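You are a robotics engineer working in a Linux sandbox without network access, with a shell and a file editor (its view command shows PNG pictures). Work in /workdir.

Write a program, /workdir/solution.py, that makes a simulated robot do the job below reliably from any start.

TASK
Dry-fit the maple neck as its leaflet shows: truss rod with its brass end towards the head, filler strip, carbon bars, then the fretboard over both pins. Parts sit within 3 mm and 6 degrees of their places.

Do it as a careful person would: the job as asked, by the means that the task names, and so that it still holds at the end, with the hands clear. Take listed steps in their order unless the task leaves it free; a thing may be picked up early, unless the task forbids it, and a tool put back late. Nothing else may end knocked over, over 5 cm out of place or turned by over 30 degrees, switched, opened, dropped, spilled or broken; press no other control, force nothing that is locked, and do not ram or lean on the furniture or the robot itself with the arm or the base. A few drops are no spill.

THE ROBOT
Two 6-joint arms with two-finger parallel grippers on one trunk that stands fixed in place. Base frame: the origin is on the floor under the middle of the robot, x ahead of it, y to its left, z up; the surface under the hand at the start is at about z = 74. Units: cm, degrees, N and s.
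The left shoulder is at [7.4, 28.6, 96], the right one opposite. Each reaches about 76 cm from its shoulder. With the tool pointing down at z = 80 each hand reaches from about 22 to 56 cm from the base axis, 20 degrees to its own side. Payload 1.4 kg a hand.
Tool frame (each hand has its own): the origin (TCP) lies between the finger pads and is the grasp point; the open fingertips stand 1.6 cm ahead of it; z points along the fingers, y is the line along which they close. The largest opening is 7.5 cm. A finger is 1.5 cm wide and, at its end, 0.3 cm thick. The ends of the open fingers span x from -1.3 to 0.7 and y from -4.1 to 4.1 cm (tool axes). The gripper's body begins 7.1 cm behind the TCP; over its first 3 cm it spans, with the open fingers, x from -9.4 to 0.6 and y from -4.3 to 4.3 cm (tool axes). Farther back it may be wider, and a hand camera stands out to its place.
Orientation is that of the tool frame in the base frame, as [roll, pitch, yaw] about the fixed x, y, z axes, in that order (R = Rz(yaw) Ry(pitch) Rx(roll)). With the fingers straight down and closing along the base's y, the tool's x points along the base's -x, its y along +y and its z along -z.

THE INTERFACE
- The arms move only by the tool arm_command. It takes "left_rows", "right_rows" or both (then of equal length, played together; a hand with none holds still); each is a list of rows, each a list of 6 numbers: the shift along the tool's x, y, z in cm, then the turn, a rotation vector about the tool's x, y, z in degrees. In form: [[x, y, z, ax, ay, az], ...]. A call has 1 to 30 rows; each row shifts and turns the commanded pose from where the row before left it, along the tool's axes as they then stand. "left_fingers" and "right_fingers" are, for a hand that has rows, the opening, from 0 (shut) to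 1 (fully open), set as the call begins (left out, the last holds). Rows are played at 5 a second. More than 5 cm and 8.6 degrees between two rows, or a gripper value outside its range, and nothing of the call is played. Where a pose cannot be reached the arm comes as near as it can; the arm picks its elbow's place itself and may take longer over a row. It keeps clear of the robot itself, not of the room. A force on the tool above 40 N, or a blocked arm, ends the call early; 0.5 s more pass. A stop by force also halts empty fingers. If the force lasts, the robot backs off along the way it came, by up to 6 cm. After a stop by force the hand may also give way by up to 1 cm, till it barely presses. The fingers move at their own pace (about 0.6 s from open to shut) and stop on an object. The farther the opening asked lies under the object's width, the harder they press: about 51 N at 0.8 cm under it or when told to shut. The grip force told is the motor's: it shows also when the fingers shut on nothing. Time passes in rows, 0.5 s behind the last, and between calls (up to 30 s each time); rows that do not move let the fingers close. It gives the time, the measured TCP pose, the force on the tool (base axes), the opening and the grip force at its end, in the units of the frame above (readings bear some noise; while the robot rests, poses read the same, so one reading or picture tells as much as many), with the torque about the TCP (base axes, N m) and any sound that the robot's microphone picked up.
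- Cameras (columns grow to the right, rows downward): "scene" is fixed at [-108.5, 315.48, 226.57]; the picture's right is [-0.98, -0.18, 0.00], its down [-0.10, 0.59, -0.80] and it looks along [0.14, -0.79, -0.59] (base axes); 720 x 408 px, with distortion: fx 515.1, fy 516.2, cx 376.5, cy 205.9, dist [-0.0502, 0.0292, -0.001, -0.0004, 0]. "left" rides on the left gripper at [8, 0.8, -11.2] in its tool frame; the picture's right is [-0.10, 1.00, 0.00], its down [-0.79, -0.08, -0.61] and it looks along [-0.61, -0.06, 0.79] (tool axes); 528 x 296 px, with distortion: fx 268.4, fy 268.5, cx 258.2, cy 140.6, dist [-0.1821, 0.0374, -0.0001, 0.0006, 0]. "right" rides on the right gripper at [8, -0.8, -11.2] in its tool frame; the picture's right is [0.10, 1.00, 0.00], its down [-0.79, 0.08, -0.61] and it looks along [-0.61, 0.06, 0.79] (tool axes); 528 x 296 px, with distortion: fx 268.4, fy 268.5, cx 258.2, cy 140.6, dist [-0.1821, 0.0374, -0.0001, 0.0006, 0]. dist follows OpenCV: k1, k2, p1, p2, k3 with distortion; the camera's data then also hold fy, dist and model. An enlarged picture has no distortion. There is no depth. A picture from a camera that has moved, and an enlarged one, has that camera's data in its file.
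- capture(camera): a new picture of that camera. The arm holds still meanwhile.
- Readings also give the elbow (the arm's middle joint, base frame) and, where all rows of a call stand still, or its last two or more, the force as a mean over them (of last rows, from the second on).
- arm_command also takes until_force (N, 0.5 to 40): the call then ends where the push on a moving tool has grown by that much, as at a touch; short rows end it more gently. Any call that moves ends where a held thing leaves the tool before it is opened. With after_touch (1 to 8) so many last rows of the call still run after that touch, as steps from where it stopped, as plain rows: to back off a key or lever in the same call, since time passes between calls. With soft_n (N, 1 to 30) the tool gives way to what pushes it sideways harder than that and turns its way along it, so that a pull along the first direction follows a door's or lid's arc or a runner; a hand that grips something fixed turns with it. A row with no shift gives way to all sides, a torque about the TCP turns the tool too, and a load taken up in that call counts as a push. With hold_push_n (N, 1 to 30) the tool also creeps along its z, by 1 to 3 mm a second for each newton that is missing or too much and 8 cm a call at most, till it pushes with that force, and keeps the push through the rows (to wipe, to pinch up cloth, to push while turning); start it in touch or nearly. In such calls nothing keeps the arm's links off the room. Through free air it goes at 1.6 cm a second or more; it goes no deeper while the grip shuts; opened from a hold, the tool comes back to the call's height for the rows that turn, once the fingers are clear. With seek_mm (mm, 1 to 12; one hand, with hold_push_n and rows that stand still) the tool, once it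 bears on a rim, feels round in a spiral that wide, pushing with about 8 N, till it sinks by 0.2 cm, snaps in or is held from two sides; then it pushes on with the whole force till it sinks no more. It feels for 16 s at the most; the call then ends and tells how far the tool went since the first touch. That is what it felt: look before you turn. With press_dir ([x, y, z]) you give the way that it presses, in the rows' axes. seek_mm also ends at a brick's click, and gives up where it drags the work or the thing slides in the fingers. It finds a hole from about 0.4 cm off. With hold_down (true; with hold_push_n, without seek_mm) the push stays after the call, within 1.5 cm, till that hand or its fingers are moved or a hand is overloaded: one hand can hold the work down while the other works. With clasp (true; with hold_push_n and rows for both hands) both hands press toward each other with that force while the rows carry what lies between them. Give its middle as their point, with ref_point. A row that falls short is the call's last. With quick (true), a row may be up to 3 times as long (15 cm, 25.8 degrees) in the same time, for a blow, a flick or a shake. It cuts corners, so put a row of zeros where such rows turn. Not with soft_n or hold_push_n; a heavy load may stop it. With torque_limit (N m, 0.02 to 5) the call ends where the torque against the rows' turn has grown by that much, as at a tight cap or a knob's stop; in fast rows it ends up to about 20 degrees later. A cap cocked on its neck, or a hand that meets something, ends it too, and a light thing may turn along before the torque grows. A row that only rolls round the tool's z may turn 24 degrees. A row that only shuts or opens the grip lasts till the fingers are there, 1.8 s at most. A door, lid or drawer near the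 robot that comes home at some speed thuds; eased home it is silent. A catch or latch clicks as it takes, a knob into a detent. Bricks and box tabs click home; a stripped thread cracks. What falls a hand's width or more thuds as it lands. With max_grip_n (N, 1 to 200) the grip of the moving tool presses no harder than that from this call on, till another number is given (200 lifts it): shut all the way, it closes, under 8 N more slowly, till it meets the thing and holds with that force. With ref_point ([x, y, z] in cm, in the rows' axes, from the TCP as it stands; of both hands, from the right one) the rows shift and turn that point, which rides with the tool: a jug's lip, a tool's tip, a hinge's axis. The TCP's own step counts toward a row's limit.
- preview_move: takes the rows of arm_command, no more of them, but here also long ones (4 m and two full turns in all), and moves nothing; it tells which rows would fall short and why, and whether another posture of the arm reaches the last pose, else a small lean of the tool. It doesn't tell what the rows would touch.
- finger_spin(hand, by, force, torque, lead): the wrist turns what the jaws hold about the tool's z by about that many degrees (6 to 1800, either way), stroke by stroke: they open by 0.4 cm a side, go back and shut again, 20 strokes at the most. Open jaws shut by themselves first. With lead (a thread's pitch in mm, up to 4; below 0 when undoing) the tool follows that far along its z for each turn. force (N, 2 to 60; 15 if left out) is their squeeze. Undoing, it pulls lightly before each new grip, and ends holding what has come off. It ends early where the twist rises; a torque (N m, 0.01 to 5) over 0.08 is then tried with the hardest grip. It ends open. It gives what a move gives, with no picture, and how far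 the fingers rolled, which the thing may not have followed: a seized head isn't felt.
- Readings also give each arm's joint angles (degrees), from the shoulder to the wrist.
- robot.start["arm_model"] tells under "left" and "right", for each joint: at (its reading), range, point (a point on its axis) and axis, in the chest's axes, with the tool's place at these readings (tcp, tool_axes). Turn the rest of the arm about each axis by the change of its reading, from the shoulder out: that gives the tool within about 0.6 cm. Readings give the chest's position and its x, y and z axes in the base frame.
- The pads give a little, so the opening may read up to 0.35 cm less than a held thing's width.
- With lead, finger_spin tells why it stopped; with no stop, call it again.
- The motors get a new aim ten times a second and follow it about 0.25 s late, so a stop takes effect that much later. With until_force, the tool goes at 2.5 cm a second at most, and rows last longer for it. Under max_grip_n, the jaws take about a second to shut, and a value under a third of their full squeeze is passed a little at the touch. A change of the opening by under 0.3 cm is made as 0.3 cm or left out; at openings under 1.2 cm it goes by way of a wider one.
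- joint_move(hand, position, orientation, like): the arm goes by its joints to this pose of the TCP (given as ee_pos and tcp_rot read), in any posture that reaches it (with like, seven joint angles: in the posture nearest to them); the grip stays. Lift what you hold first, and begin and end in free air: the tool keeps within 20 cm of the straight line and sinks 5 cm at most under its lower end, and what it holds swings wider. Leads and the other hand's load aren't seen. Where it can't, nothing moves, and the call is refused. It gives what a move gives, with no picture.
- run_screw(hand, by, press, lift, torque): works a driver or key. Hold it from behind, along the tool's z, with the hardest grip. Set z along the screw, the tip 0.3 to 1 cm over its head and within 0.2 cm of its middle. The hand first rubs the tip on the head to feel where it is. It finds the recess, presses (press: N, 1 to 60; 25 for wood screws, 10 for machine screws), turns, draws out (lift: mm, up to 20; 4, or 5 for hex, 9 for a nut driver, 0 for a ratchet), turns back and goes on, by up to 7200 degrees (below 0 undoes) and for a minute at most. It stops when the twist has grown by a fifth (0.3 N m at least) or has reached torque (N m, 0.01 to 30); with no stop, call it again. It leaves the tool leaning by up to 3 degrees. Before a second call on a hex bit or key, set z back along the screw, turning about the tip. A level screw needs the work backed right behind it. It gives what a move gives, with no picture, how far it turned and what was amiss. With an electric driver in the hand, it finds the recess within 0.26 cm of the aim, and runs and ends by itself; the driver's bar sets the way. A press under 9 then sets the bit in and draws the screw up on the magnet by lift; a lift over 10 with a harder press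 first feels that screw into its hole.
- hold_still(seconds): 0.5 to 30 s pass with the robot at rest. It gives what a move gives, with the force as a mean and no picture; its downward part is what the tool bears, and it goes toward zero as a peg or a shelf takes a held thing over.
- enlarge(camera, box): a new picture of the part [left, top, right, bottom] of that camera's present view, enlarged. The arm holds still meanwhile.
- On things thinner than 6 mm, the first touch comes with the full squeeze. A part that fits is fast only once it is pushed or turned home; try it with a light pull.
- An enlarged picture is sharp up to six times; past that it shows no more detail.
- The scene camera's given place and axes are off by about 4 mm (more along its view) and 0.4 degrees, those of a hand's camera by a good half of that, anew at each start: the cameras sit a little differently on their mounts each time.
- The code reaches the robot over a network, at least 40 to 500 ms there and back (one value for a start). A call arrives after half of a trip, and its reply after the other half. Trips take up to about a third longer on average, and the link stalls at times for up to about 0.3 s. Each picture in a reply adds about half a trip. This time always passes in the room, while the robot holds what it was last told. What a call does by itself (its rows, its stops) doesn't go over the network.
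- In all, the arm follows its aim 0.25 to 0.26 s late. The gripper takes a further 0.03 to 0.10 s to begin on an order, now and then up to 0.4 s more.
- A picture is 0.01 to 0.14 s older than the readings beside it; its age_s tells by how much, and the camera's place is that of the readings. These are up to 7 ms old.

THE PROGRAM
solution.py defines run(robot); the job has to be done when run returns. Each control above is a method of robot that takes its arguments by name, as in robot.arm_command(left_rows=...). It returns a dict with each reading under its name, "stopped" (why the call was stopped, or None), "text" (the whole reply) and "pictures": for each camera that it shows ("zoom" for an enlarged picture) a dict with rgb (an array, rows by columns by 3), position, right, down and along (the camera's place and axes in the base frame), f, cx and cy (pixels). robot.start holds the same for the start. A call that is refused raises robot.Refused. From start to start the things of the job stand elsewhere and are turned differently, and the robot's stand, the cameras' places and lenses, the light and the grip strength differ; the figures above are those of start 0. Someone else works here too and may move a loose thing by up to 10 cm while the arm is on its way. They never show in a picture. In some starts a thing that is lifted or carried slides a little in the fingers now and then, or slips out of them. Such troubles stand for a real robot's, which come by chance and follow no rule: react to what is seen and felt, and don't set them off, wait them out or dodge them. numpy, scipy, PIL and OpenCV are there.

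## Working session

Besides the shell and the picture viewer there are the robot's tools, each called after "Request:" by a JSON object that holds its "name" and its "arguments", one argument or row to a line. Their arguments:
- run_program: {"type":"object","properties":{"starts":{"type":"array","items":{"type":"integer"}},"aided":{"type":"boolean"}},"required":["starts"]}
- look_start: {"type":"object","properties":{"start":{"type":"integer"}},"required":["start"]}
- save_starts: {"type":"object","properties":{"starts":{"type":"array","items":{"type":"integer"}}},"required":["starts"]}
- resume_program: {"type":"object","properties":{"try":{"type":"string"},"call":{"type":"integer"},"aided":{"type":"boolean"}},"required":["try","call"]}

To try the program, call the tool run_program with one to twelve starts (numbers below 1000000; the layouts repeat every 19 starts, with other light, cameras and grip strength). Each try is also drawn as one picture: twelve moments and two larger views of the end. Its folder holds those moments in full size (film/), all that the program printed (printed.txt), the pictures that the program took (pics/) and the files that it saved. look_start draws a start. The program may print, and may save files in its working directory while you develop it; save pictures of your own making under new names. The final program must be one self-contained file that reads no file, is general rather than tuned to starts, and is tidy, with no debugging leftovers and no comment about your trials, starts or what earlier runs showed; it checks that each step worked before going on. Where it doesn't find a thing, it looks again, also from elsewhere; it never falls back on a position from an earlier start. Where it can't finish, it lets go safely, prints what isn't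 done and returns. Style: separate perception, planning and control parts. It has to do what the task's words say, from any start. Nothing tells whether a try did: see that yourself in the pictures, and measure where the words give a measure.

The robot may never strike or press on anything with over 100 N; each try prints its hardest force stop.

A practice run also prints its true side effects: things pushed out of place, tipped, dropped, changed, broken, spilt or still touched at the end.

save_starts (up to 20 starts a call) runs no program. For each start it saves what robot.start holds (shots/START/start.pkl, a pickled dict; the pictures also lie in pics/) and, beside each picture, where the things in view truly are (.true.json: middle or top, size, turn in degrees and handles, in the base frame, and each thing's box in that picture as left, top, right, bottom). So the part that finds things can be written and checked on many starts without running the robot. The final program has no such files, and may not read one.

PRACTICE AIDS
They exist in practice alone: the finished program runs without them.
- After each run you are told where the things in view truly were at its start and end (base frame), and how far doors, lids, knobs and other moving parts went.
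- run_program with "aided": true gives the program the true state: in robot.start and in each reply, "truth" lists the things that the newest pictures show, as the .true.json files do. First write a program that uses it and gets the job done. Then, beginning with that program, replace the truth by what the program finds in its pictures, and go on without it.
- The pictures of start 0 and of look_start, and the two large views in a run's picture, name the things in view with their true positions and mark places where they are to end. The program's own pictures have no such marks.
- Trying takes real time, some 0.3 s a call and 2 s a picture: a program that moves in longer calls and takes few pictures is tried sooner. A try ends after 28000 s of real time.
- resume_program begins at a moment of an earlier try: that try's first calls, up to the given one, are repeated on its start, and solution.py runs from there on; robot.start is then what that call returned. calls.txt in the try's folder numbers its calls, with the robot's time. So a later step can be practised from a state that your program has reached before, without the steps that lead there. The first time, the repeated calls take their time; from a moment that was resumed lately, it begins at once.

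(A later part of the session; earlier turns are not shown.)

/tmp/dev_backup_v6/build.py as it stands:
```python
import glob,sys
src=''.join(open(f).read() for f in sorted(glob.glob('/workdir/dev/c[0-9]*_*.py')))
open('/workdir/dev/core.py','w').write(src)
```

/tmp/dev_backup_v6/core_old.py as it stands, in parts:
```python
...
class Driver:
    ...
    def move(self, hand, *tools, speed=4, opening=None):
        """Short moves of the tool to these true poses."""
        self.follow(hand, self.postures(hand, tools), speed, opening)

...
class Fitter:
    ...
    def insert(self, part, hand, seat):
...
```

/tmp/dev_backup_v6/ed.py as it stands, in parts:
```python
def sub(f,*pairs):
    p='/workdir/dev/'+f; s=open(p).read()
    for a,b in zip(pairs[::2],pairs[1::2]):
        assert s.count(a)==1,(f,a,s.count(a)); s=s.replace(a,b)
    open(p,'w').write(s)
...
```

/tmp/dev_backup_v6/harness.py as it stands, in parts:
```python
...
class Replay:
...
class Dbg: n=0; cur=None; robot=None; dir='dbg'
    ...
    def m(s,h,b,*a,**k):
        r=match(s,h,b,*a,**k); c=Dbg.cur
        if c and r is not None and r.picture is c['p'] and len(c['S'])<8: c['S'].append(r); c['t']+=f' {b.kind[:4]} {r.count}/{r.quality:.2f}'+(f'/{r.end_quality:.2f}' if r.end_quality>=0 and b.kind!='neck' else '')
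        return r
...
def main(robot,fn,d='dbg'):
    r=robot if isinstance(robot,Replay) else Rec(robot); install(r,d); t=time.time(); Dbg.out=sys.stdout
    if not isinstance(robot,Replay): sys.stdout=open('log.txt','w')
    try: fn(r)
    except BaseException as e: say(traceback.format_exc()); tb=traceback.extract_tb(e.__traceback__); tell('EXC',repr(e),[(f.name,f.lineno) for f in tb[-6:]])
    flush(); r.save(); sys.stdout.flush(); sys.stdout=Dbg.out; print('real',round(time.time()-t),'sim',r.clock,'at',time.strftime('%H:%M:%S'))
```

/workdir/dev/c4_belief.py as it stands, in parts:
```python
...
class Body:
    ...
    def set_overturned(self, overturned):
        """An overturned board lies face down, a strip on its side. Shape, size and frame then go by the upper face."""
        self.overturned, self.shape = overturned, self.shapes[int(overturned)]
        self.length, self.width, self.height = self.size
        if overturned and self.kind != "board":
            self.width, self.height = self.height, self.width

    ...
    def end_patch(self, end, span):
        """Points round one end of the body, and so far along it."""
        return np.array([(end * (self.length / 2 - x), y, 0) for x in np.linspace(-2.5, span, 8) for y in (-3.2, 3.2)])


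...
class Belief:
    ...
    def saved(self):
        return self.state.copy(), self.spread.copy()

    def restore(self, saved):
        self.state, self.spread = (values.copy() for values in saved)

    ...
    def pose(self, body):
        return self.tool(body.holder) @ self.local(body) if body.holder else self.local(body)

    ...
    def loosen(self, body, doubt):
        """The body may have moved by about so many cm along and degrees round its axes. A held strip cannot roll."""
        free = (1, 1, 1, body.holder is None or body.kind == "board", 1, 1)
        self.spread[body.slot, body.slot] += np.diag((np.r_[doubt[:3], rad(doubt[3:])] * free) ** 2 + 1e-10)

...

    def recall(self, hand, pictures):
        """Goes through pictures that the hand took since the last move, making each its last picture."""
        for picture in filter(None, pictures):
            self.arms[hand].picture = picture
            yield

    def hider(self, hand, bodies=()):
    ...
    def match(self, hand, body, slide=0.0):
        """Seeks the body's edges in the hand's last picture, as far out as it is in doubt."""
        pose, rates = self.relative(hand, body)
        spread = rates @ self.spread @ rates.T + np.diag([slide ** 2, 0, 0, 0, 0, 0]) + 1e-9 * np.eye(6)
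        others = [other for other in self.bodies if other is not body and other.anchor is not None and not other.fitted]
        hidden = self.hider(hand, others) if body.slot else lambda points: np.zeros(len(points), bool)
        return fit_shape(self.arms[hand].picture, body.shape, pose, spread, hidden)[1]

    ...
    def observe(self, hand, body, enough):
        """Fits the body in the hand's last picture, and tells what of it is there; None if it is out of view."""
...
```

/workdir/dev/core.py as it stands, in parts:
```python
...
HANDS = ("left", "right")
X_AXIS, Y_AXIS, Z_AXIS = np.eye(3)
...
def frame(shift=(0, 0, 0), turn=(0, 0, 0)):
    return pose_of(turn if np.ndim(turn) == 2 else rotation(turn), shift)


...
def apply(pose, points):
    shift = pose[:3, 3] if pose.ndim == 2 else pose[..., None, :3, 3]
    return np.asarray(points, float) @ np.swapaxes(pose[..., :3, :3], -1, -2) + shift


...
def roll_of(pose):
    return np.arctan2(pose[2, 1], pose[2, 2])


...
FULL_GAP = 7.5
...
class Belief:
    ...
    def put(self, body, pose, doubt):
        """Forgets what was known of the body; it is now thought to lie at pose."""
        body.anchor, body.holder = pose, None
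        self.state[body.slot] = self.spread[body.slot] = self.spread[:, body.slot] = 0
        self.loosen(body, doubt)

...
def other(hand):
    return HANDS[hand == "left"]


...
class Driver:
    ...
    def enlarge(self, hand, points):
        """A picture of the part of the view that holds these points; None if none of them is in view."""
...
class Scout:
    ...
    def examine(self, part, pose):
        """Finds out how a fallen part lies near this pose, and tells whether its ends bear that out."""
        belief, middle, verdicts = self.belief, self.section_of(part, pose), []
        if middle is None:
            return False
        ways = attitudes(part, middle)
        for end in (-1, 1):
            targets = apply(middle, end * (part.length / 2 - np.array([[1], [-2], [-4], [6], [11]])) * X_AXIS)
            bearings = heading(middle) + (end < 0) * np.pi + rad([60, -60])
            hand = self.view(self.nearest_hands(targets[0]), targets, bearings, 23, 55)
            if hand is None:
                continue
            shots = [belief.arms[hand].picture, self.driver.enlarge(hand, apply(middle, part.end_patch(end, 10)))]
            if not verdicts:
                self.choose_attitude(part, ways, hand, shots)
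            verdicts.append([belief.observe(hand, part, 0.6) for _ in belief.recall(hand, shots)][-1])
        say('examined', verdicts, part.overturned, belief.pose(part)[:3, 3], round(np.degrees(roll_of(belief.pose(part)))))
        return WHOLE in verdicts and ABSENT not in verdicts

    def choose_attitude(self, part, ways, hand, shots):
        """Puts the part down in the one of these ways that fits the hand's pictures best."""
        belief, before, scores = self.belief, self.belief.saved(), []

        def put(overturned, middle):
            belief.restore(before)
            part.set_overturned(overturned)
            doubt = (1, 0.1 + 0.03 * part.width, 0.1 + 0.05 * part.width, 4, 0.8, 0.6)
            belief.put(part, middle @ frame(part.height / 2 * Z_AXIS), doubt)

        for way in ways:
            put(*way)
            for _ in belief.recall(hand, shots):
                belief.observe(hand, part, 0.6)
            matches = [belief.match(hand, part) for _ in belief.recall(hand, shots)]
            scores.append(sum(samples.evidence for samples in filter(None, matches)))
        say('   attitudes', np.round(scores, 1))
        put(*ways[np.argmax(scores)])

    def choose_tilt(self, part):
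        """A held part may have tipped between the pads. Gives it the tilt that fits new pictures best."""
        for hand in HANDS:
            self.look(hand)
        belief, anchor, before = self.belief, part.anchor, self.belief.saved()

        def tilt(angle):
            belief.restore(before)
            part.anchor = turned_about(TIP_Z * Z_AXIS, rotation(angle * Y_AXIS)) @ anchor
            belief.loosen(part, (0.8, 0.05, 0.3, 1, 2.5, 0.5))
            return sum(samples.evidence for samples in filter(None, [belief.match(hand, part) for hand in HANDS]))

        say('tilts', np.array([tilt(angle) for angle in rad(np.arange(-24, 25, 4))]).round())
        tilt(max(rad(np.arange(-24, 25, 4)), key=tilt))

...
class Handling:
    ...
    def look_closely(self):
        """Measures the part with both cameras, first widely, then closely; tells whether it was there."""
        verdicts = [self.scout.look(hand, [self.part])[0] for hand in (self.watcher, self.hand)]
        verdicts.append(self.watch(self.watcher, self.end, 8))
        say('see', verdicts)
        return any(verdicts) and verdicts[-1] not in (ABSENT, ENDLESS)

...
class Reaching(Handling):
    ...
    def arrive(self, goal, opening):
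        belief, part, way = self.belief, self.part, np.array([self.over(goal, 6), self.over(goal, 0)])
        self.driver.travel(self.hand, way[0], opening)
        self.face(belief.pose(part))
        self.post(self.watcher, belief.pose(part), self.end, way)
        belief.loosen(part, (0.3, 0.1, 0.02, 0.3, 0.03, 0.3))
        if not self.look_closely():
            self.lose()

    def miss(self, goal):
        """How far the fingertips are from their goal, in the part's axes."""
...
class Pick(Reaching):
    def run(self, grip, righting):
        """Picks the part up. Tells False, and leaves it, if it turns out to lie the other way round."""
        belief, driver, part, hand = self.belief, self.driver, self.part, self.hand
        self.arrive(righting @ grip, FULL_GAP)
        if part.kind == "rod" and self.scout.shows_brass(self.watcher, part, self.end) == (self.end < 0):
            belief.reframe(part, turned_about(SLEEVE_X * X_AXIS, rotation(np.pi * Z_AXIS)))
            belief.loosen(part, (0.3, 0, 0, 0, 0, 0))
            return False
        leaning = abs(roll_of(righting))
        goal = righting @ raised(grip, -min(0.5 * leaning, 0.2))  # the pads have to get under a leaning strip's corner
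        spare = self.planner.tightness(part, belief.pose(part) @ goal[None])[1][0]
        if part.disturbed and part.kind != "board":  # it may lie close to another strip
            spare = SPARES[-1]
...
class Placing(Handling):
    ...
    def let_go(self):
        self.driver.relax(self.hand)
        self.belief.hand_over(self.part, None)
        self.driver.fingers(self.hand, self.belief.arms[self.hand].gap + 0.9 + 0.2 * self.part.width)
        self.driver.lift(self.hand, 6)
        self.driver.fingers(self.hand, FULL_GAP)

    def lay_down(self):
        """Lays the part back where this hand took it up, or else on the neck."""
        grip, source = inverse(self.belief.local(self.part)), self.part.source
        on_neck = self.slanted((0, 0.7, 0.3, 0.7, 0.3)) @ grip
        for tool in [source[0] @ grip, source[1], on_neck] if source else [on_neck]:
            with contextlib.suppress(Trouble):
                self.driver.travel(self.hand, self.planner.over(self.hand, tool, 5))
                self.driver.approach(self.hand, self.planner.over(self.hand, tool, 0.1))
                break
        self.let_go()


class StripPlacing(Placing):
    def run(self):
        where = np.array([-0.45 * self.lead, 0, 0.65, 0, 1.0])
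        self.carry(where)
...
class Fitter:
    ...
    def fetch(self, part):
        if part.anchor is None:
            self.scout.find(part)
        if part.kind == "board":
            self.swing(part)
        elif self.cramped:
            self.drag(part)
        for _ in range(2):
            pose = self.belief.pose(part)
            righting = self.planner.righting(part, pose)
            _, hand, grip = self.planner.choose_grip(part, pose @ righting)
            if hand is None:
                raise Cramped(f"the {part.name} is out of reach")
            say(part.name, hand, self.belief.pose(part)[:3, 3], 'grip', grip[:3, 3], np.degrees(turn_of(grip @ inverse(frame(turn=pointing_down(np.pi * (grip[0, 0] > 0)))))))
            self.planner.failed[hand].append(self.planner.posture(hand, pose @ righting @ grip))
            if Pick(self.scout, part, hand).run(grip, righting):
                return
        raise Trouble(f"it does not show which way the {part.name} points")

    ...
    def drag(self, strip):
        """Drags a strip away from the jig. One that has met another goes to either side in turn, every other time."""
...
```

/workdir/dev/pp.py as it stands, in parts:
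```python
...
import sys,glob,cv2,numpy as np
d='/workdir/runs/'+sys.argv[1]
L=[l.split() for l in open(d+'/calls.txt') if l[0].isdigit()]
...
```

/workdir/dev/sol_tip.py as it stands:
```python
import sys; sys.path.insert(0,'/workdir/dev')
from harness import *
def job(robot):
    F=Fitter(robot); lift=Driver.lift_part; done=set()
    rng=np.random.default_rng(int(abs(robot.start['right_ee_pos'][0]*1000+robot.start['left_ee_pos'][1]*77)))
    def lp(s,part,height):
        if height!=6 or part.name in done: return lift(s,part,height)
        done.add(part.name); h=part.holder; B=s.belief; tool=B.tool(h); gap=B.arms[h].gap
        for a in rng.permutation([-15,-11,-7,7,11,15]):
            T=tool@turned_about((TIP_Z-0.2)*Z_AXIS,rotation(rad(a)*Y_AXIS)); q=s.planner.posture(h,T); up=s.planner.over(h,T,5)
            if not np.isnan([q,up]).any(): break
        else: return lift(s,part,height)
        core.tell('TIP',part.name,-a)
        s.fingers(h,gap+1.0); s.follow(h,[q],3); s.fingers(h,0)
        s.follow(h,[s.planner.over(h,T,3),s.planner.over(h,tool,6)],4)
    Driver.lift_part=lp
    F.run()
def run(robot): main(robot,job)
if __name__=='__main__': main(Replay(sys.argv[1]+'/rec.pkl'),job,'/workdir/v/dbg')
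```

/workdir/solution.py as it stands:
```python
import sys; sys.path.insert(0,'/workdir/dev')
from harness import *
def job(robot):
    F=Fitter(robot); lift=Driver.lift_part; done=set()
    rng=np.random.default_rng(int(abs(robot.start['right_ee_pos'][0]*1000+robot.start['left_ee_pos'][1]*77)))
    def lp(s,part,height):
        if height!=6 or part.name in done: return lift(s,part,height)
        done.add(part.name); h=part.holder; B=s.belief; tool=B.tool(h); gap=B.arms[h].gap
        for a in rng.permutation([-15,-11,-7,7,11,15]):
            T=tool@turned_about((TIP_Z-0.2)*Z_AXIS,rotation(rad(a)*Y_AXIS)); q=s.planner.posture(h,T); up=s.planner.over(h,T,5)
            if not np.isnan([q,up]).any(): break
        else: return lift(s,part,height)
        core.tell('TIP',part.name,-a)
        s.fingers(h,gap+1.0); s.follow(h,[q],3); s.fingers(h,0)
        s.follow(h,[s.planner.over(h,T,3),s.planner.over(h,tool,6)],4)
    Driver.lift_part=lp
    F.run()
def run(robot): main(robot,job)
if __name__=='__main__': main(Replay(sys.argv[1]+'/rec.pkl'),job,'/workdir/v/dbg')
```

```bash
cd /workdir; cat > dev/xa.py <<'EOF'
"""xa.py RUN_startS: replays a sol_tip recording, printing the scores of both attitudes at each arrival"""
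import sys; sys.path.insert(0,'/workdir/dev')
from harness import *
import sol_tip
shots=[]
take=Belief.take
def t(s,h,d):
    p=take(s,h,d); shots.append((h,p)); del shots[:-3]; return p
Belief.take=t
lc=Handling.look_closely
def look(s):
    part,B=s.part,s.belief
    arriving=sys._getframe(1).f_code.co_name=='arrive' and part.kind in('rod','bar')
    if arriving: middle=B.pose(part)@frame(-part.height/2*Z_AXIS)
    r=lc(s)
    if arriving:
        keep=(B.saved(),part.anchor,part.overturned,{h:B.arms[h].picture for h in HANDS}); out=[]
        for side in (keep[2],not keep[2]):
            B.restore(keep[0]); part.set_overturned(side)
            B.put(part,middle@frame(part.height/2*Z_AXIS),(1,0.1+0.03*part.width,0.1+0.05*part.width,4,0.8,0.6))
            for h,p in shots: B.arms[h].picture=p; B.observe(h,part,0.6)
            M=[]
            for h,p in shots: B.arms[h].picture=p; M.append(B.match(h,part))
            out.append('%5.1f %s roll %d'%(sum(m.evidence for m in M if m),[m and (round(float(m.evidence),1),round(float(m.quality),2)) for m in M],np.degrees(roll_of(B.pose(part)))))
        print('%6.1f'%Dbg.robot.clock,part.name[:7],'D' if part.disturbed else '-',keep[2],r,' | '.join(out),file=sys.stderr)
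        B.restore(keep[0]); part.anchor=keep[1]; part.set_overturned(keep[2])
        for h in HANDS: B.arms[h].picture=keep[3][h]
    return r
Handling.look_closely=look
main(Replay('/workdir/runs/'+sys.argv[1]+'/rec.pkl'),sol_tip.job,'/tmp/xa_'+sys.argv[1])
EOF
for r in 068_start0 068_start4; do timeout 550 python3 dev/xa.py $r > /tmp/xa_$r.out 2> /tmp/xa_$r.err & done; wait; tail -n 50 /tmp/xa_068_start[04].err
```

```text
==> /tmp/xa_068_start0.err <==
  25.1 truss r - False True  50.1 [(18.5, 0.93), (9.1, 1.0), (22.4, 1.0)] roll 3 |  43.9 [(18.7, 0.94), (9.6, 0.9), (15.6, 0.88)] roll -14
 198.5 first c - False True  37.8 [(13.0, 0.99), (7.9, 1.0), (16.9, 0.99)] roll 1 |   6.9 [(3.9, 0.72), (-1.2, 0.54), (4.3, 0.7)] roll -5
 270.1 first c D False True  11.2 [(5.6, 0.74), (1.4, 0.68), (4.2, 0.68)] roll -7 |  19.4 [(5.6, 0.74), (6.9, 0.96), (7.0, 0.73)] roll -3
 326.5 first c D False True   9.1 [(3.6, 0.72), (1.4, 0.67), (4.1, 0.69)] roll -7 |  14.7 [(3.7, 0.73), (7.1, 0.95), (4.0, 0.69)] roll -12
 387.5 first c D False False  17.2 [(10.5, 0.89), (-2.4, 0.51), (9.0, 0.81)] roll 12 |  34.5 [(11.1, 0.9), (7.1, 0.87), (16.3, 0.98)] roll 10
 432.5 first c D False True  29.6 [(14.6, 0.94), (-2.1, 0.53), (17.1, 0.95)] roll 15 |  29.8 [(11.2, 0.86), (9.2, 0.96), (9.3, 0.79)] roll 9
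 484.6 first c D True True  42.1 [(15.9, 0.96), (6.2, 0.92), (20.0, 1.0)] roll -21 |   7.4 [(7.0, 0.77), (-2.9, 0.45), (3.2, 0.66)] roll -19
 533.6 first c D True True  36.0 [(14.0, 0.97), (6.5, 0.93), (15.5, 0.95)] roll -22 |   7.1 [(6.7, 0.77), (-2.5, 0.48), (2.9, 0.66)] roll -18
 637.9 second  - False True  37.5 [(13.8, 0.98), (7.8, 0.99), (16.0, 0.97)] roll 3 |  18.9 [(5.2, 0.75), (1.1, 0.64), (12.5, 0.89)] roll 5
 692.5 second  - False True  38.2 [(13.4, 0.99), (7.4, 0.97), (17.4, 1.0)] roll 3 |  12.3 [(6.4, 0.79), (1.0, 0.64), (4.8, 0.71)] roll 8

==> /tmp/xa_068_start4.err <==
  31.6 truss r - False True  45.1 [(16.6, 0.93), (9.6, 0.98), (18.9, 0.97)] roll 1 |  30.3 [(14.1, 0.9), (7.1, 0.87), (9.1, 0.78)] roll 0
  84.0 truss r - False False  -7.5 [(1.4, 0.63), (-4.1, 0.44), (-4.8, 0.51)] roll 0 |  26.5 [(7.4, 0.76), (4.3, 0.77), (14.8, 0.88)] roll -8
 144.9 truss r D False True  27.1 [(7.6, 0.96), (7.0, 0.77), (12.5, 1.0)] roll 52 |  20.5 [(8.0, 0.93), (2.0, 0.65), (10.6, 0.92)] roll 48
 223.0 truss r D False True  43.7 [(16.2, 0.98), (9.0, 0.81), (18.5, 1.0)] roll 43 |  29.9 [(9.5, 0.82), (12.4, 0.89), (8.1, 0.77)] roll 35
 312.6 truss r D False True  32.3 [(12.4, 1.0), (8.0, 0.81), (11.9, 1.0)] roll 56 |  14.0 [(8.1, 0.86), (2.2, 0.66), (3.7, 0.72)] roll 59
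 748.7 truss r D False True  35.1 [(14.3, 0.92), (9.6, 0.99), (11.2, 0.83)] roll 16 |  28.3 [(13.3, 0.91), (6.9, 0.81), (8.1, 0.76)] roll 24
 821.4 truss r D False True  45.3 [(17.8, 0.95), (9.1, 0.98), (18.4, 0.96)] roll 2 |  21.5 [(12.9, 0.85), (2.5, 0.7), (6.1, 0.72)] roll 1
 994.4 first c - False True  32.8 [(9.2, 0.83), (7.3, 0.95), (16.2, 0.97)] roll 2 |   6.3 [(4.1, 0.7), (-1.3, 0.54), (3.5, 0.68)] roll 3
1056.4 first c - False False   4.9 [(5.2, 0.73), (3.6, 0.78), (-3.9, 0.51)] roll 0 |  12.4 [(10.2, 0.86), (-3.6, 0.43), (5.8, 0.73)] roll -6
1121.7 first c D False True  34.1 [(13.5, 0.95), (4.0, 0.72), (16.6, 1.0)] roll 52 |   5.0 [(7.7, 0.8), (-1.5, 0.55), (-1.2, 0.57)] roll 48
1209.2 second  - False True  32.4 [(10.0, 0.85), (6.2, 0.9), (16.1, 0.97)] roll 3 |   6.6 [(4.4, 0.71), (-2.3, 0.49), (4.5, 0.7)] roll 3
1273.3 second  - False True  13.7 [(10.5, 0.88), (-3.3, 0.44), (6.5, 0.75)] roll -2 |  28.0 [(12.9, 0.93), (6.9, 0.84), (8.1, 0.79)] roll 6
1335.5 second  D False False  21.7 [(16.0, 0.99), (-4.8, 0.42), (10.5, 0.96)] roll -13 |  30.1 [(15.0, 0.97), (9.6, 0.93), (5.5, 0.73)] roll 11
1390.2 second  D False True  14.6 [(11.1, 0.9), (-2.5, 0.48), (6.0, 0.74)] roll -2 |  32.1 [(13.6, 0.94), (9.1, 0.9), (9.5, 0.82)] roll 7
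1453.4 second  D False True  11.0 [(10.5, 0.86), (-3.8, 0.37), (4.3, 0.7)] roll -1 |  25.6 [(12.7, 0.92), (8.2, 0.95), (4.7, 0.71)] roll 6
1516.8 second  D False True  14.0 [(11.9, 0.91), (-4.1, 0.41), (6.2, 0.74)] roll -2 |  31.4 [(12.1, 0.92), (9.1, 0.88), (10.2, 0.83)] roll 7
1574.9 second  D False True   9.5 [(6.5, 0.75), (-1.2, 0.52), (4.2, 0.69)] roll 1 |  22.8 [(12.3, 0.89), (6.3, 0.99), (4.1, 0.69)] roll 5
1636.4 second  D False True  11.2 [(14.2, 0.98), (-1.5, 0.52), (-1.5, 0.56)] roll -4 |  27.9 [(13.1, 0.94), (7.7, 0.87), (7.0, 0.76)] roll 7
1697.4 second  D False False   4.4 [(2.4, 0.66), (-0.4, 0.59), (2.3, 0.65)] roll -6 |  14.1 [(5.8, 0.73), (7.7, 0.85), (0.6, 0.61)] roll -2
1756.6 second  D False True   8.9 [(8.9, 0.82), (-4.5, 0.34), (4.5, 0.7)] roll 0 |  24.7 [(13.3, 0.92), (6.2, 0.85), (5.2, 0.72)] roll 6
1820.8 second  D False True  16.8 [(13.1, 0.94), (-1.2, 0.55), (4.9, 0.71)] roll -2 |  32.3 [(12.2, 0.92), (9.5, 0.9), (10.6, 0.84)] roll 7
1879.9 second  D False True  12.4 [(11.4, 0.88), (-3.0, 0.43), (4.0, 0.69)] roll -2 |  25.8 [(13.0, 0.91), (8.3, 0.97), (4.6, 0.7)] roll 6
1943.1 second  D False True   9.0 [(10.4, 0.88), (-6.8, 0.27), (5.4, 0.72)] roll -2 |  28.1 [(12.4, 0.92), (7.5, 0.86), (8.3, 0.79)] roll 7
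1997.5 second  D False True  14.0 [(7.6, 0.77), (-2.9, 0.43), (9.2, 0.81)] roll 0 |  34.5 [(13.0, 0.89), (7.5, 1.0), (14.0, 0.91)] roll 5
2065.1 second  D False True  17.0 [(14.3, 0.97), (-1.5, 0.53), (4.1, 0.69)] roll -6 |  30.3 [(11.3, 0.9), (9.7, 0.91), (9.3, 0.82)] roll 6
2124.4 second  D False False   2.1 [(0.2, 0.6), (1.6, 0.68), (0.4, 0.61)] roll -6 |  12.1 [(6.1, 0.74), (6.2, 0.9), (-0.2, 0.6)] roll 0
2182.9 second  D False False  20.7 [(15.1, 0.99), (-4.3, 0.46), (9.9, 0.94)] roll -13 |  29.5 [(13.2, 0.93), (7.9, 0.86), (8.4, 0.79)] roll 10
2236.1 second  D False False  22.1 [(16.0, 1.0), (-4.1, 0.45), (10.2, 0.96)] roll -14 |  30.3 [(15.6, 0.97), (9.4, 0.91), (5.4, 0.72)] roll 11
```

```bash
cd /workdir/dev; cp -r /workdir/dev /tmp/dev_backup_v7; PYTHONPATH=. python3 - <<'EOF'
from ed import *
sub('c4_belief.py','''    def recall(self, hand, pictures):
        """Goes through pictures that the hand took since the last move, making each its last picture."""
        for picture in filter(None, pictures):
            self.arms[hand].picture = picture
            yield
''','''    def recall(self, shots):
        """Goes through shots (hand, picture) since the last move. Makes each its hand's last, and gives that hand."""
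        for hand, picture in shots:
            if picture is not None:
                self.arms[hand].picture = picture
                yield hand
''')
sub('c8_survey.py','''            shots = [belief.arms[hand].picture, self.driver.enlarge(hand, apply(middle, part.end_patch(end, 10)))]
            if not verdicts:
                self.choose_attitude(part, ways, hand, shots)
            verdicts.append([belief.observe(hand, part, 0.6) for _ in belief.recall(hand, shots)][-1])
''','''            shots = [(hand, belief.arms[hand].picture),
                     (hand, self.driver.enlarge(hand, apply(middle, part.end_patch(end, 10))))]
            if not verdicts:
                self.choose_attitude(part, ways, shots)
            verdicts.append([belief.observe(hand, part, 0.6) for hand in belief.recall(shots)][-1])
''','''    def choose_attitude(self, part, ways, hand, shots):
        """Puts the part down in the one of these ways that fits the hand's pictures best."""
''','''    def choose_attitude(self, part, ways, shots):
        """Puts the part down in the one of these ways that fits the shots best."""
''','''            for _ in belief.recall(hand, shots):
                belief.observe(hand, part, 0.6)
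            matches = [belief.match(hand, part) for _ in belief.recall(hand, shots)]
''','''            for hand in belief.recall(shots):
                belief.observe(hand, part, 0.6)
            matches = [belief.match(hand, part) for hand in belief.recall(shots)]
''','''    def choose_tilt(self, part):
''','''    def choose_side(self, strip, watcher, end):
        """A strip that has fallen may be upright or on its side. Both cameras together tell which."""
        belief, pose, shots = self.belief, self.belief.pose(strip), []
        for hand, at in ((watcher, None), (other(watcher), None), (watcher, apply(pose, strip.end_patch(end, 8)))):
            self.look(hand, at=at)
            shots.append((hand, belief.arms[hand].picture))
        overturned, anchor, before = strip.overturned, strip.anchor, belief.saved()
        middle = belief.pose(strip) @ frame(-strip.height / 2 * Z_AXIS)
        self.choose_attitude(strip, [(False, middle), (True, middle)], shots)
        if strip.overturned == overturned:
            strip.anchor = anchor
            belief.restore(before)

    def choose_tilt(self, part):
''')
sub('c9_job.py','''        belief.loosen(part, (0.3, 0.1, 0.02, 0.3, 0.03, 0.3))
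        if not self.look_closely():
''','''        belief.loosen(part, (0.3, 0.1, 0.02, 0.3, 0.03, 0.3))
        if part.disturbed and part.kind in ("rod", "bar"):
            self.scout.choose_side(part, self.watcher, self.end)
        if not self.look_closely():
''','''        """Picks the part up. Tells False, and leaves it, if it turns out to lie the other way round."""
        belief, driver, part, hand = self.belief, self.driver, self.part, self.hand
        self.arrive(righting @ grip, FULL_GAP)
''','''        """Picks the part up. Tells False, and leaves it, if it turns out to lie another way round."""
        belief, driver, part, hand = self.belief, self.driver, self.part, self.hand
        overturned = part.overturned
        self.arrive(righting @ grip, FULL_GAP)
        if part.overturned != overturned:
            return False
''','''            self.drag(part)
        for _ in range(2):
''','''            self.drag(part)
        for _ in range(3):
''','''it does not show which way the {part.name} points''','''it does not show which way round the {part.name} lies''',
'''                break
        self.let_go()


class StripPlacing''','''                break
        self.let_go()
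        self.part.disturbed = True


class StripPlacing''')
EOF
cd ..; python3 dev/build.py; grep -n 'recall\|choose_attitude' dev/core.py; cat dev/drop.json; cat dev/c7_control.py
```

```text
754:    def recall(self, shots):
1894:                self.choose_attitude(part, ways, shots)
1895:            verdicts.append([belief.observe(hand, part, 0.6) for hand in belief.recall(shots)][-1])
1899:    def choose_attitude(self, part, ways, shots):
1911:            for hand in belief.recall(shots):
1913:            matches = [belief.match(hand, part) for hand in belief.recall(shots)]
1926:        self.choose_attitude(strip, [(False, middle), (True, middle)], shots)
{"seed":11,"attempts":9,"parts":[0,1,2],"lift":0.1,"stop":1,"f":[0.08,0.25]}


# ======================================================================================
# Control: moving the arms and taking pictures
# ======================================================================================

class Trouble(Exception):
    """A step did not work."""


class Cramped(Trouble):
    """The fingers had no room beside a part."""


class BadGrip(Trouble):
    """A part cannot be set in its place the way it is held."""


class Driver:
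    LAG = rad([0.3, 0.8, 0.42, 0.4, 0.58, 0.5])      # how far friction keeps each motor behind its command
    RUN_UP = rad([0.7, 1.0, 1.0, -1.0, 0.8, 0.8])     # a joint that always arrives this way always lags alike

    def __init__(self, robot, belief, planner):
        self.robot, self.belief, self.planner = robot, belief, planner
        self.command = {hand: belief.arms[hand].motors for hand in HANDS}
        self.goal = dict(self.command)
        self.droop = {hand: np.zeros(6) for hand in HANDS}  # what is added to the goal to get there
        self.bias = {hand: np.zeros(6) for hand in HANDS}   # how far the last precise move ended from its goal

    # ---- rows

    def play(self, hand, commands, **options):
        """Sends one row for each of these commanded postures."""
        for first in range(0, len(commands), 30):
            postures = np.array([self.command[hand], *commands[first:first + 30]])
            poses = self.belief.arms[hand].chain.forward(postures)
            steps = inverse(poses[:-1]) @ poses[1:]
            rows = np.c_[steps[:, :3, 3], np.degrees(turn_of(steps))].tolist()
            try:
                reply = self.robot.arm_command(**{hand + "_rows": rows}, **options)
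            except self.robot.Refused as refusal:
                self.goal[hand] = self.belief.joints(hand)
                raise Trouble(f"a move of the {hand} arm was refused: {refusal}") from refusal
            self.belief.read(reply)
            self.command[hand] = postures[-1]
            if reply["stopped"] or "out of reach" in reply["text"]:
                self.planner.guard_gap += 0.8 * ("meet the other arm" in reply["text"])
                self.planner.trunk_guard += 0.7 * ("meet the robot's body" in reply["text"])
                self.rebase(hand, reply)
                raise Trouble(f"the {hand} arm did not finish a move: {reply['stopped'] or 'out of reach'}")
        return reply

    def rebase(self, hand, reply):
        """After a move that was cut short, the command is set to where the arm is."""
        arm = self.belief.arms[hand]
        self.command[hand] = self.goal[hand] = arm.motors
        self.droop[hand], self.bias[hand], arm.side = np.zeros((3, 6))
        self.belief.shake(hand, 0, 2)
        with contextlib.suppress(self.robot.Refused):
            self.belief.read(self.robot.joint_move(
                hand=hand, position=reply[hand + "_ee_pos"], orientation=reply[hand + "_tcp_rot"],
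                like=reply[hand + "_joint angles"]))

    def follow(self, hand, postures, speed, opening=None, give=1.8):
        """Goes through the postures at about this speed (cm/s), leading each joint by its lag and its slack.

        The tool may end this far (give) from its goal, and a little farther with a load.
        """
        if np.isnan(postures).any():
            raise Trouble(f"the {hand} arm cannot reach far enough")
        arm = self.belief.arms[hand]
        commands = [self.command[hand]]
        for goal in postures:
            way = goal - self.goal[hand]
            arm.side = np.where(np.abs(way) > rad(0.04), np.sign(way), arm.side)
            end = goal + self.droop[hand] + (self.LAG + self.belief.state[arm.slack]) * arm.side
            start = commands[-1] + 0.8 * (end - way - commands[-1])  # the lead comes first: all joints start together
            poses = arm.chain.forward(np.linspace(start, end, 9))
            steps = inverse(poses[:-1]) @ poses[1:]
            length = 8 * np.linalg.norm([steps[:, :3, 3], 30 * turn_of(steps)], axis=2).max()
            count = 2 + int(5 * length / speed)
            commands += list(start + np.outer(1 - np.cos(np.pi * np.arange(1, count + 1) / count), end - start) / 2)
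            self.goal[hand] = goal
        options = {} if opening is None else {hand + "_fingers": min(opening / FULL_GAP, 1)}
        reply = self.play(hand, commands[1:] + commands[-1:], **options)
        short = inverse(arm.chain.forward(arm.motors)) @ arm.chain.forward(self.goal[hand])
        if max(np.linalg.norm(short[:3, 3]), 25 * np.linalg.norm(turn_of(short))) > give + bool(self.belief.held(hand)):
            self.rebase(hand, reply)
            raise Trouble(f"the {hand} arm was held back")

    def fingers(self, hand, opening):
        self.play(hand, [self.command[hand]] * 3, **{hand + "_fingers": min(opening / FULL_GAP, 1)})

    # ---- moves

    def travel(self, hand, joints, opening=None):
        """A move through free air; the other arm first gets out of the way if it has to."""
        route = self.planner.route(hand, joints)
        if route is None and not self.belief.held(other(hand)):
            self.make_way(other(hand), np.linspace(self.belief.joints(hand), joints, 6)[2:])
            route = self.planner.route(hand, joints)
        if route is None:
            raise Trouble(f"the {hand} arm has no free way")
        self.follow(hand, route, 14, opening)

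    def travel_to_any(self, hand, postures):
        """Goes to the first of these postures to which the way is free, and tells whether there was one."""
        for joints in postures[:25]:
            route = self.planner.route(hand, joints)
            if route is not None:
                self.follow(hand, route, 14, FULL_GAP)
                return True
        return False

    def make_way(self, hand, others):
        self.travel_to_any(hand, self.planner.out_of_the_way(hand, others))

    def approach(self, hand, joints, opening=None):
        """A precise move through free air, by way of a run-up. What is left of the error is made up the next time."""
        self.follow(hand, [joints - self.RUN_UP, joints], 4, opening)
        error = self.belief.joints(hand) - joints
        made_up = 0.5 * np.clip(error, -rad(1), rad(1))
        self.droop[hand] -= made_up
        self.goal[hand], self.bias[hand] = joints + made_up, error - made_up

    def lift(self, hand, height, opening=None):
        tool = self.belief.tool(hand)
        self.follow(hand, [self.planner.over(hand, tool, height)], 4, opening)

    def lift_part(self, part, height):
        """Lifts a held part; one that lies under the trunk's beam is first drawn out from there."""
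        hand, points = part.holder, apply(self.belief.pose(part), part.axis())
        tool, ahead = self.belief.tool(hand), BEAM_FRONT + 2.5 - points[:, 0].min()
        if ahead > 0 and points[:, 2].min() < BEAM.corners[:, 2].min():
            shifts = [(0, 0, 1.8), (ahead, 0, 2.2), (ahead, 0, height)]
            self.follow(hand, [self.planner.over(hand, frame(shift) @ tool, 0) for shift in shifts], 4)
        else:
            self.lift(hand, height)

    def step_by(self, hand, turns):
        """Goes through small joint turns. The arm may touch things meanwhile.

        The turns count from where each joint is; but one that was held back and is to go on keeps some of its lead.
        """
        stray, last = self.belief.joints(hand) - self.goal[hand] - self.bias[hand], turns[-1]
        pressing = (np.sign(last) == self.belief.arms[hand].side) & (stray * last < 0)
        kept = np.where(np.abs(last) < rad(0.04), stray, pressing * np.clip(stray, -rad(1.2), rad(1.2)))
        self.goal[hand] = self.goal[hand] + stray - kept
        self.follow(hand, self.goal[hand] + np.array(turns), 2.5, give=3)

    def relax(self, hand):
        """Takes the command back to where the arm is, so that it presses on nothing."""
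        self.goal[hand] = self.belief.joints(hand) - self.bias[hand]
        self.play(hand, list(np.linspace(self.command[hand], self.goal[hand] + self.droop[hand], 4)[1:]))

    # ---- pictures

    def shoot(self, control, hand, name, **options):
        try:
            return self.belief.take(hand, control(camera=hand, **options)["pictures"][name])
        except self.robot.Refused as refusal:
            raise Trouble(f"a picture of the {hand} camera was refused: {refusal}") from refusal

    def capture(self, hand):
        return self.shoot(self.robot.capture, hand, hand)

    def enlarge(self, hand, points):
        """A picture of the part of the view that holds these points; None if none of them is in view."""
        whole = self.belief.arms[hand].lens
        pixels = whole.project(apply(inverse(self.belief.camera(hand)), points))
        pixels = pixels[whole.contains(pixels)]
        if not len(pixels):
            return None
        low, high = pixels.min(axis=0), pixels.max(axis=0)
        size = whole.size * np.clip(((high - low + 12) / whole.size).max(), 1 / 5, 0.9)
        corner = np.clip((low + high - size) / 2, 0, whole.size - size)
        return self.shoot(self.robot.enlarge, hand, "zoom", box=[int(value) for value in (*corner, *(corner + size))])
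```

```bash
cd /workdir; cp dev/sol_tip.py solution.py
```

```text
(no output)
```

Request:
{"name": "run_program", "arguments": {
  "starts": [4,0,5,23],
  "aided": true
}}

```text
start 4: the program ran to its end; ended at 823 s after 713 calls; force stops 0; side effects: none; picture: runs/069_start4/film.png
truly, at the start (base frame, cm): truss rod middle [39.5, -3.1, 75.7], turned -40.0 degrees; mahogany filler strip middle [35.6, -7.7, 75.5], turned -40.0 degrees; carbon bar middle [37.6, -5.5, 75.7], turned -40.0 degrees; carbon bar middle [42.0, -1.4, 75.7], turned -40.0 degrees; slotted fretboard middle [46.4, 25.9, 75.5], turned -48.0 degrees; strip rest middle [38.2, -4.1, 74.7], turned -40.0 degrees; fretboard rest middle [46.4, 25.9, 74.6], turned -48.0 degrees; neck leaflet middle [61.3, 33.3, 87.3], turned -44.0 degrees
truly, at the end (base frame, cm): slotted fretboard middle [38.1, 17.0, 77.7], turned -45.0 degrees; fretboard rest middle [46.4, 25.9, 74.6], turned -48.0 degrees; strip rest middle [38.2, -4.1, 74.7], turned -40.0 degrees; neck leaflet middle [61.3, 33.3, 87.3], turned -44.0 degrees; bushing block middle [-5.0, 35.4, 74.8], turned -45.0 degrees
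[ 37.7] TIP truss rod 7
[ 62.1] retry rod
[ 73.6] retry rod
[ 86.3] retry rod
[ 88.5] TROUBLE the truss rod did not go into its channel
[122.0] retry rod
[153.1] retry rod
[185.6] retry rod
[188.2] TROUBLE the truss rod did not go into its channel
[227.6] retry rod
[260.7] rod l there True proud [] []
[295.0] TIP filler strip -11
[301.9] TROUBLE the left arm did not finish a move: stopped in row 3 (left hand): the held thing left the tool; the commanded pose is now the measured one
[421.4] filler l there True proud [] [0. 0.]
[450.3] TIP first carbon bar 15
[461.2] TILT [-0.47 14.33  0.1 ] True
[476.4] TROUBLE the fingertips reach below the first carbon bar
[479.1] LAY DOWN
[549.4] bar l there True proud [] []
[579.1] TIP second carbon bar 15
[590.3] TILT [-0.13 13.96  0.19] True
[604.7] TROUBLE the fingertips reach below the second carbon bar
[607.4] LAY DOWN
[677.2] bar l there True proud [] []
[704.7] TIP fretboard 15
[715.7] TILT [-0.4  14.67 -0.22] True
[748.5] left True [ 2.29 -0.56  0.7   2.29 -0.67  0.39  2.28 -0.78  0.08]
[815.3] left True [-0.05 -0.02  0.09 -0.04  0.02  0.03 -0.04  0.06 -0.02]
real 1199 sim 823.4 at 18:09:02

start 0: the program ran to its end; ended at 712 s after 563 calls; force stops 0; side effects: none; picture: runs/069_start0/film.png
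truly, at the start (base frame, cm): truss rod middle [30.7, -10.5, 75.7], turned -96.0 degrees; mahogany filler strip middle [24.7, -9.8, 75.5], turned -96.0 degrees; carbon bar middle [27.7, -10.3, 75.7], turned -96.0 degrees; carbon bar middle [33.6, -11.7, 75.7], turned -96.0 degrees; slotted fretboard middle [56.1, 0.8, 75.5], turned -87.0 degrees; strip rest middle [29.2, -10.0, 74.7], turned -96.0 degrees; tuner bushing middle [26.5, 35.5, 75.6], turned -5.0 degrees; fretboard rest middle [56.1, 0.8, 74.6], turned -87.0 degrees; tuner bushing middle [26.5, 38.7, 75.6], turned -22.0 degrees; tuner bushing middle [26.5, 41.9, 75.6], turned -39.0 degrees; bushing block middle [26.5, 43.5, 74.8], turned -90.0 degrees; slotted bone nut middle [31.8, 43.5, 74.5], turned -86.0 degrees
truly, at the end (base frame, cm): slotted fretboard middle [44.0, 0.0, 77.7], turned -90.0 degrees; bushing block middle [26.5, 43.5, 74.8], turned -90.0 degrees; strip rest middle [29.6, -9.9, 74.7], turned -96.0 degrees; gold tuner middle [28.6, 64.4, 76.0], turned -95.0 degrees; fretboard rest middle [56.0, 0.7, 74.6], turned -87.0 degrees
[ 31.1] TIP truss rod -15
[ 42.2] TILT [ -0.18 -15.17  -0.33] True
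[ 78.2] rod r there True proud [] []
[106.8] TIP filler strip -11
[116.8] TILT [ -0.08 -11.1    0.14] True
[142.8] retry filler
[174.0] filler r there True proud [] [0.12 0.12]
[201.6] TIP first carbon bar -15
[212.7] TILT [ -0.26 -11.66  -0.45] True
[270.1] TROUBLE the left arm was held back
[282.0] bar l there True proud [] []
[312.3] TIP second carbon bar 15
[323.4] TILT [-0.33 14.63 -0.2 ] True
[337.5] TROUBLE the fingertips reach below the second carbon bar
[340.2] LAY DOWN
[402.3] TROUBLE the second carbon bar is no longer where it was
[476.0] TROUBLE the fingers did not get to the second carbon bar
[573.9] bar l there True proud [] []
[599.4] TIP fretboard 15
[610.8] TILT [-0.65 14.93  0.77] True
[645.8] left True [ 2.39 -0.73  0.69  2.4  -0.6   0.39  2.41 -0.46  0.09]
[706.8] left True [0.05 0.05 0.07 0.04 0.03 0.06 0.04 0.02 0.06]
real 967 sim 711.9 at 18:05:11

start 5: the program ran to its end; ended at 614 s after 498 calls; force stops 0; side effects: none; picture: runs/069_start5/film.png
truly, at the start (base frame, cm): truss rod middle [40.7, -17.2, 75.7], turned -83.0 degrees; mahogany filler strip middle [34.7, -17.9, 75.5], turned -83.0 degrees; carbon bar middle [37.7, -17.6, 75.7], turned -83.0 degrees; carbon bar middle [43.8, -17.6, 75.7], turned -83.0 degrees; slotted fretboard middle [65.0, -15.0, 75.5], turned -91.0 degrees; strip rest middle [39.2, -17.0, 74.7], turned -83.0 degrees; tuner bushing middle [36.5, 25.5, 75.6], turned -5.0 degrees; tuner bushing middle [36.5, 28.7, 75.6], turned -22.0 degrees; tuner bushing middle [36.5, 31.9, 75.6], turned -39.0 degrees; fretboard rest middle [65.0, -15.0, 74.6], turned -91.0 degrees; bushing block middle [36.5, 33.5, 74.8], turned -90.0 degrees; tuner bushing middle [36.5, 35.1, 75.6], turned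 -56.0 degrees; slotted bone nut middle [41.8, 33.5, 74.5], turned -86.0 degrees
truly, at the end (base frame, cm): slotted fretboard middle [54.0, -10.0, 77.7], turned -90.0 degrees; tuner bushing middle [36.5, 25.5, 75.6], turned -5.0 degrees; bushing block middle [36.5, 33.5, 74.8], turned -90.0 degrees; slotted bone nut middle [41.8, 33.5, 74.5], turned -86.0 degrees; strip rest middle [40.1, -16.8, 74.7], turned -83.0 degrees
[ 30.0] TIP truss rod 11
[ 39.9] TILT [ 0.06 10.77  0.61] True
[ 97.9] rod r there True proud [] []
[130.7] TIP filler strip 11
[140.3] TROUBLE the filler strip is not in the fingers
[232.9] filler r there True proud [] [0.26 0.26]
[267.4] filler r there True proud [] [-0.12 -0.12]
[296.3] TIP first carbon bar -11
[306.3] TILT [ -0.37 -11.32   0.13] True
[351.2] bar r there True proud [] []
[379.5] TIP second carbon bar -15
[390.9] TILT [ -0.01 -16.07  -0.05] True
[412.4] retry bar
[447.9] bar r there True proud [] []
[495.6] TIP fretboard 11
[505.5] TILT [ 3.   11.54  3.29] True
[545.2] left True [ 2.2  -0.67  0.07  2.2  -0.57  0.37  2.21 -0.48  0.68]
[607.7] left True [ 0.02 -0.01  0.12  0.02 -0.01  0.08  0.02 -0.01  0.05]
real 827 sim 614.3 at 18:02:50

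start 23: the program ran to its end; ended at 1235 s after 852 calls; force stops 0; side effects: none; picture: runs/069_start23/film.png
truly, at the start (base frame, cm): truss rod middle [39.5, -3.1, 75.7], turned -40.0 degrees; mahogany filler strip middle [35.6, -7.7, 75.5], turned -40.0 degrees; carbon bar middle [37.6, -5.5, 75.7], turned -40.0 degrees; carbon bar middle [42.0, -1.4, 75.7], turned -40.0 degrees; slotted fretboard middle [46.4, 25.9, 75.5], turned -48.0 degrees; strip rest middle [38.2, -4.1, 74.7], turned -40.0 degrees; fretboard rest middle [46.4, 25.9, 74.6], turned -48.0 degrees; neck leaflet middle [61.3, 33.3, 87.3], turned -44.0 degrees
truly, at the end (base frame, cm): slotted fretboard middle [38.1, 17.0, 77.7], turned -45.0 degrees; fretboard rest middle [46.4, 25.9, 74.6], turned -48.0 degrees; strip rest middle [38.1, -4.2, 74.7], turned -40.0 degrees; neck leaflet middle [61.3, 33.3, 87.3], turned -44.0 degrees; bushing block middle [-5.0, 35.4, 74.8], turned -45.0 degrees
[ 49.4] TIP truss rod 7
[ 59.3] TILT [-0.    6.53  0.13] True
[ 75.9] TROUBLE the fingertips reach below the truss rod
[ 79.5] LAY DOWN
[165.8] rod l there True proud [] []
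[204.6] TIP filler strip -7
[225.7] TILT [ 0.18 -0.56 -0.16] False
[283.1] retry filler
[313.1] TROUBLE the filler strip does not show in the fingers
[320.2] TILT [0.26 2.47 2.26] False
[366.0] retry filler
[403.0] retry filler
[412.7] TROUBLE the left arm did not finish a move: out of reach
[417.6] TROUBLE the left arm did not finish a move: out of reach
[422.8] TROUBLE the left arm did not finish a move: out of reach
[425.2] LAY DOWN
[464.6] TROUBLE the filler strip is no longer where it was
[604.0] TROUBLE the fingers did not get to the filler strip
[733.4] retry filler
[747.6] retry filler
[804.3] filler l there True proud [] [0.08 0.1 ]
[839.4] TIP first carbon bar 15
[851.7] TILT [-0.29 14.33 -0.31] True
[871.7] TROUBLE the fingertips reach below the first carbon bar
[875.4] LAY DOWN
[958.0] bar l there True proud [] []
[990.4] TIP second carbon bar 7
[1015.6] TROUBLE the fingertips reach below the second carbon bar
[1019.1] LAY DOWN
[1101.1] bar l there True proud [] []
[1132.5] TIP fretboard -7
[1225.6] left True [-0.01 -0.06  0.07 -0.01 -0.05  0.04 -0.01 -0.04  0.  ]
real 1687 sim 1234.9 at 18:17:12
```

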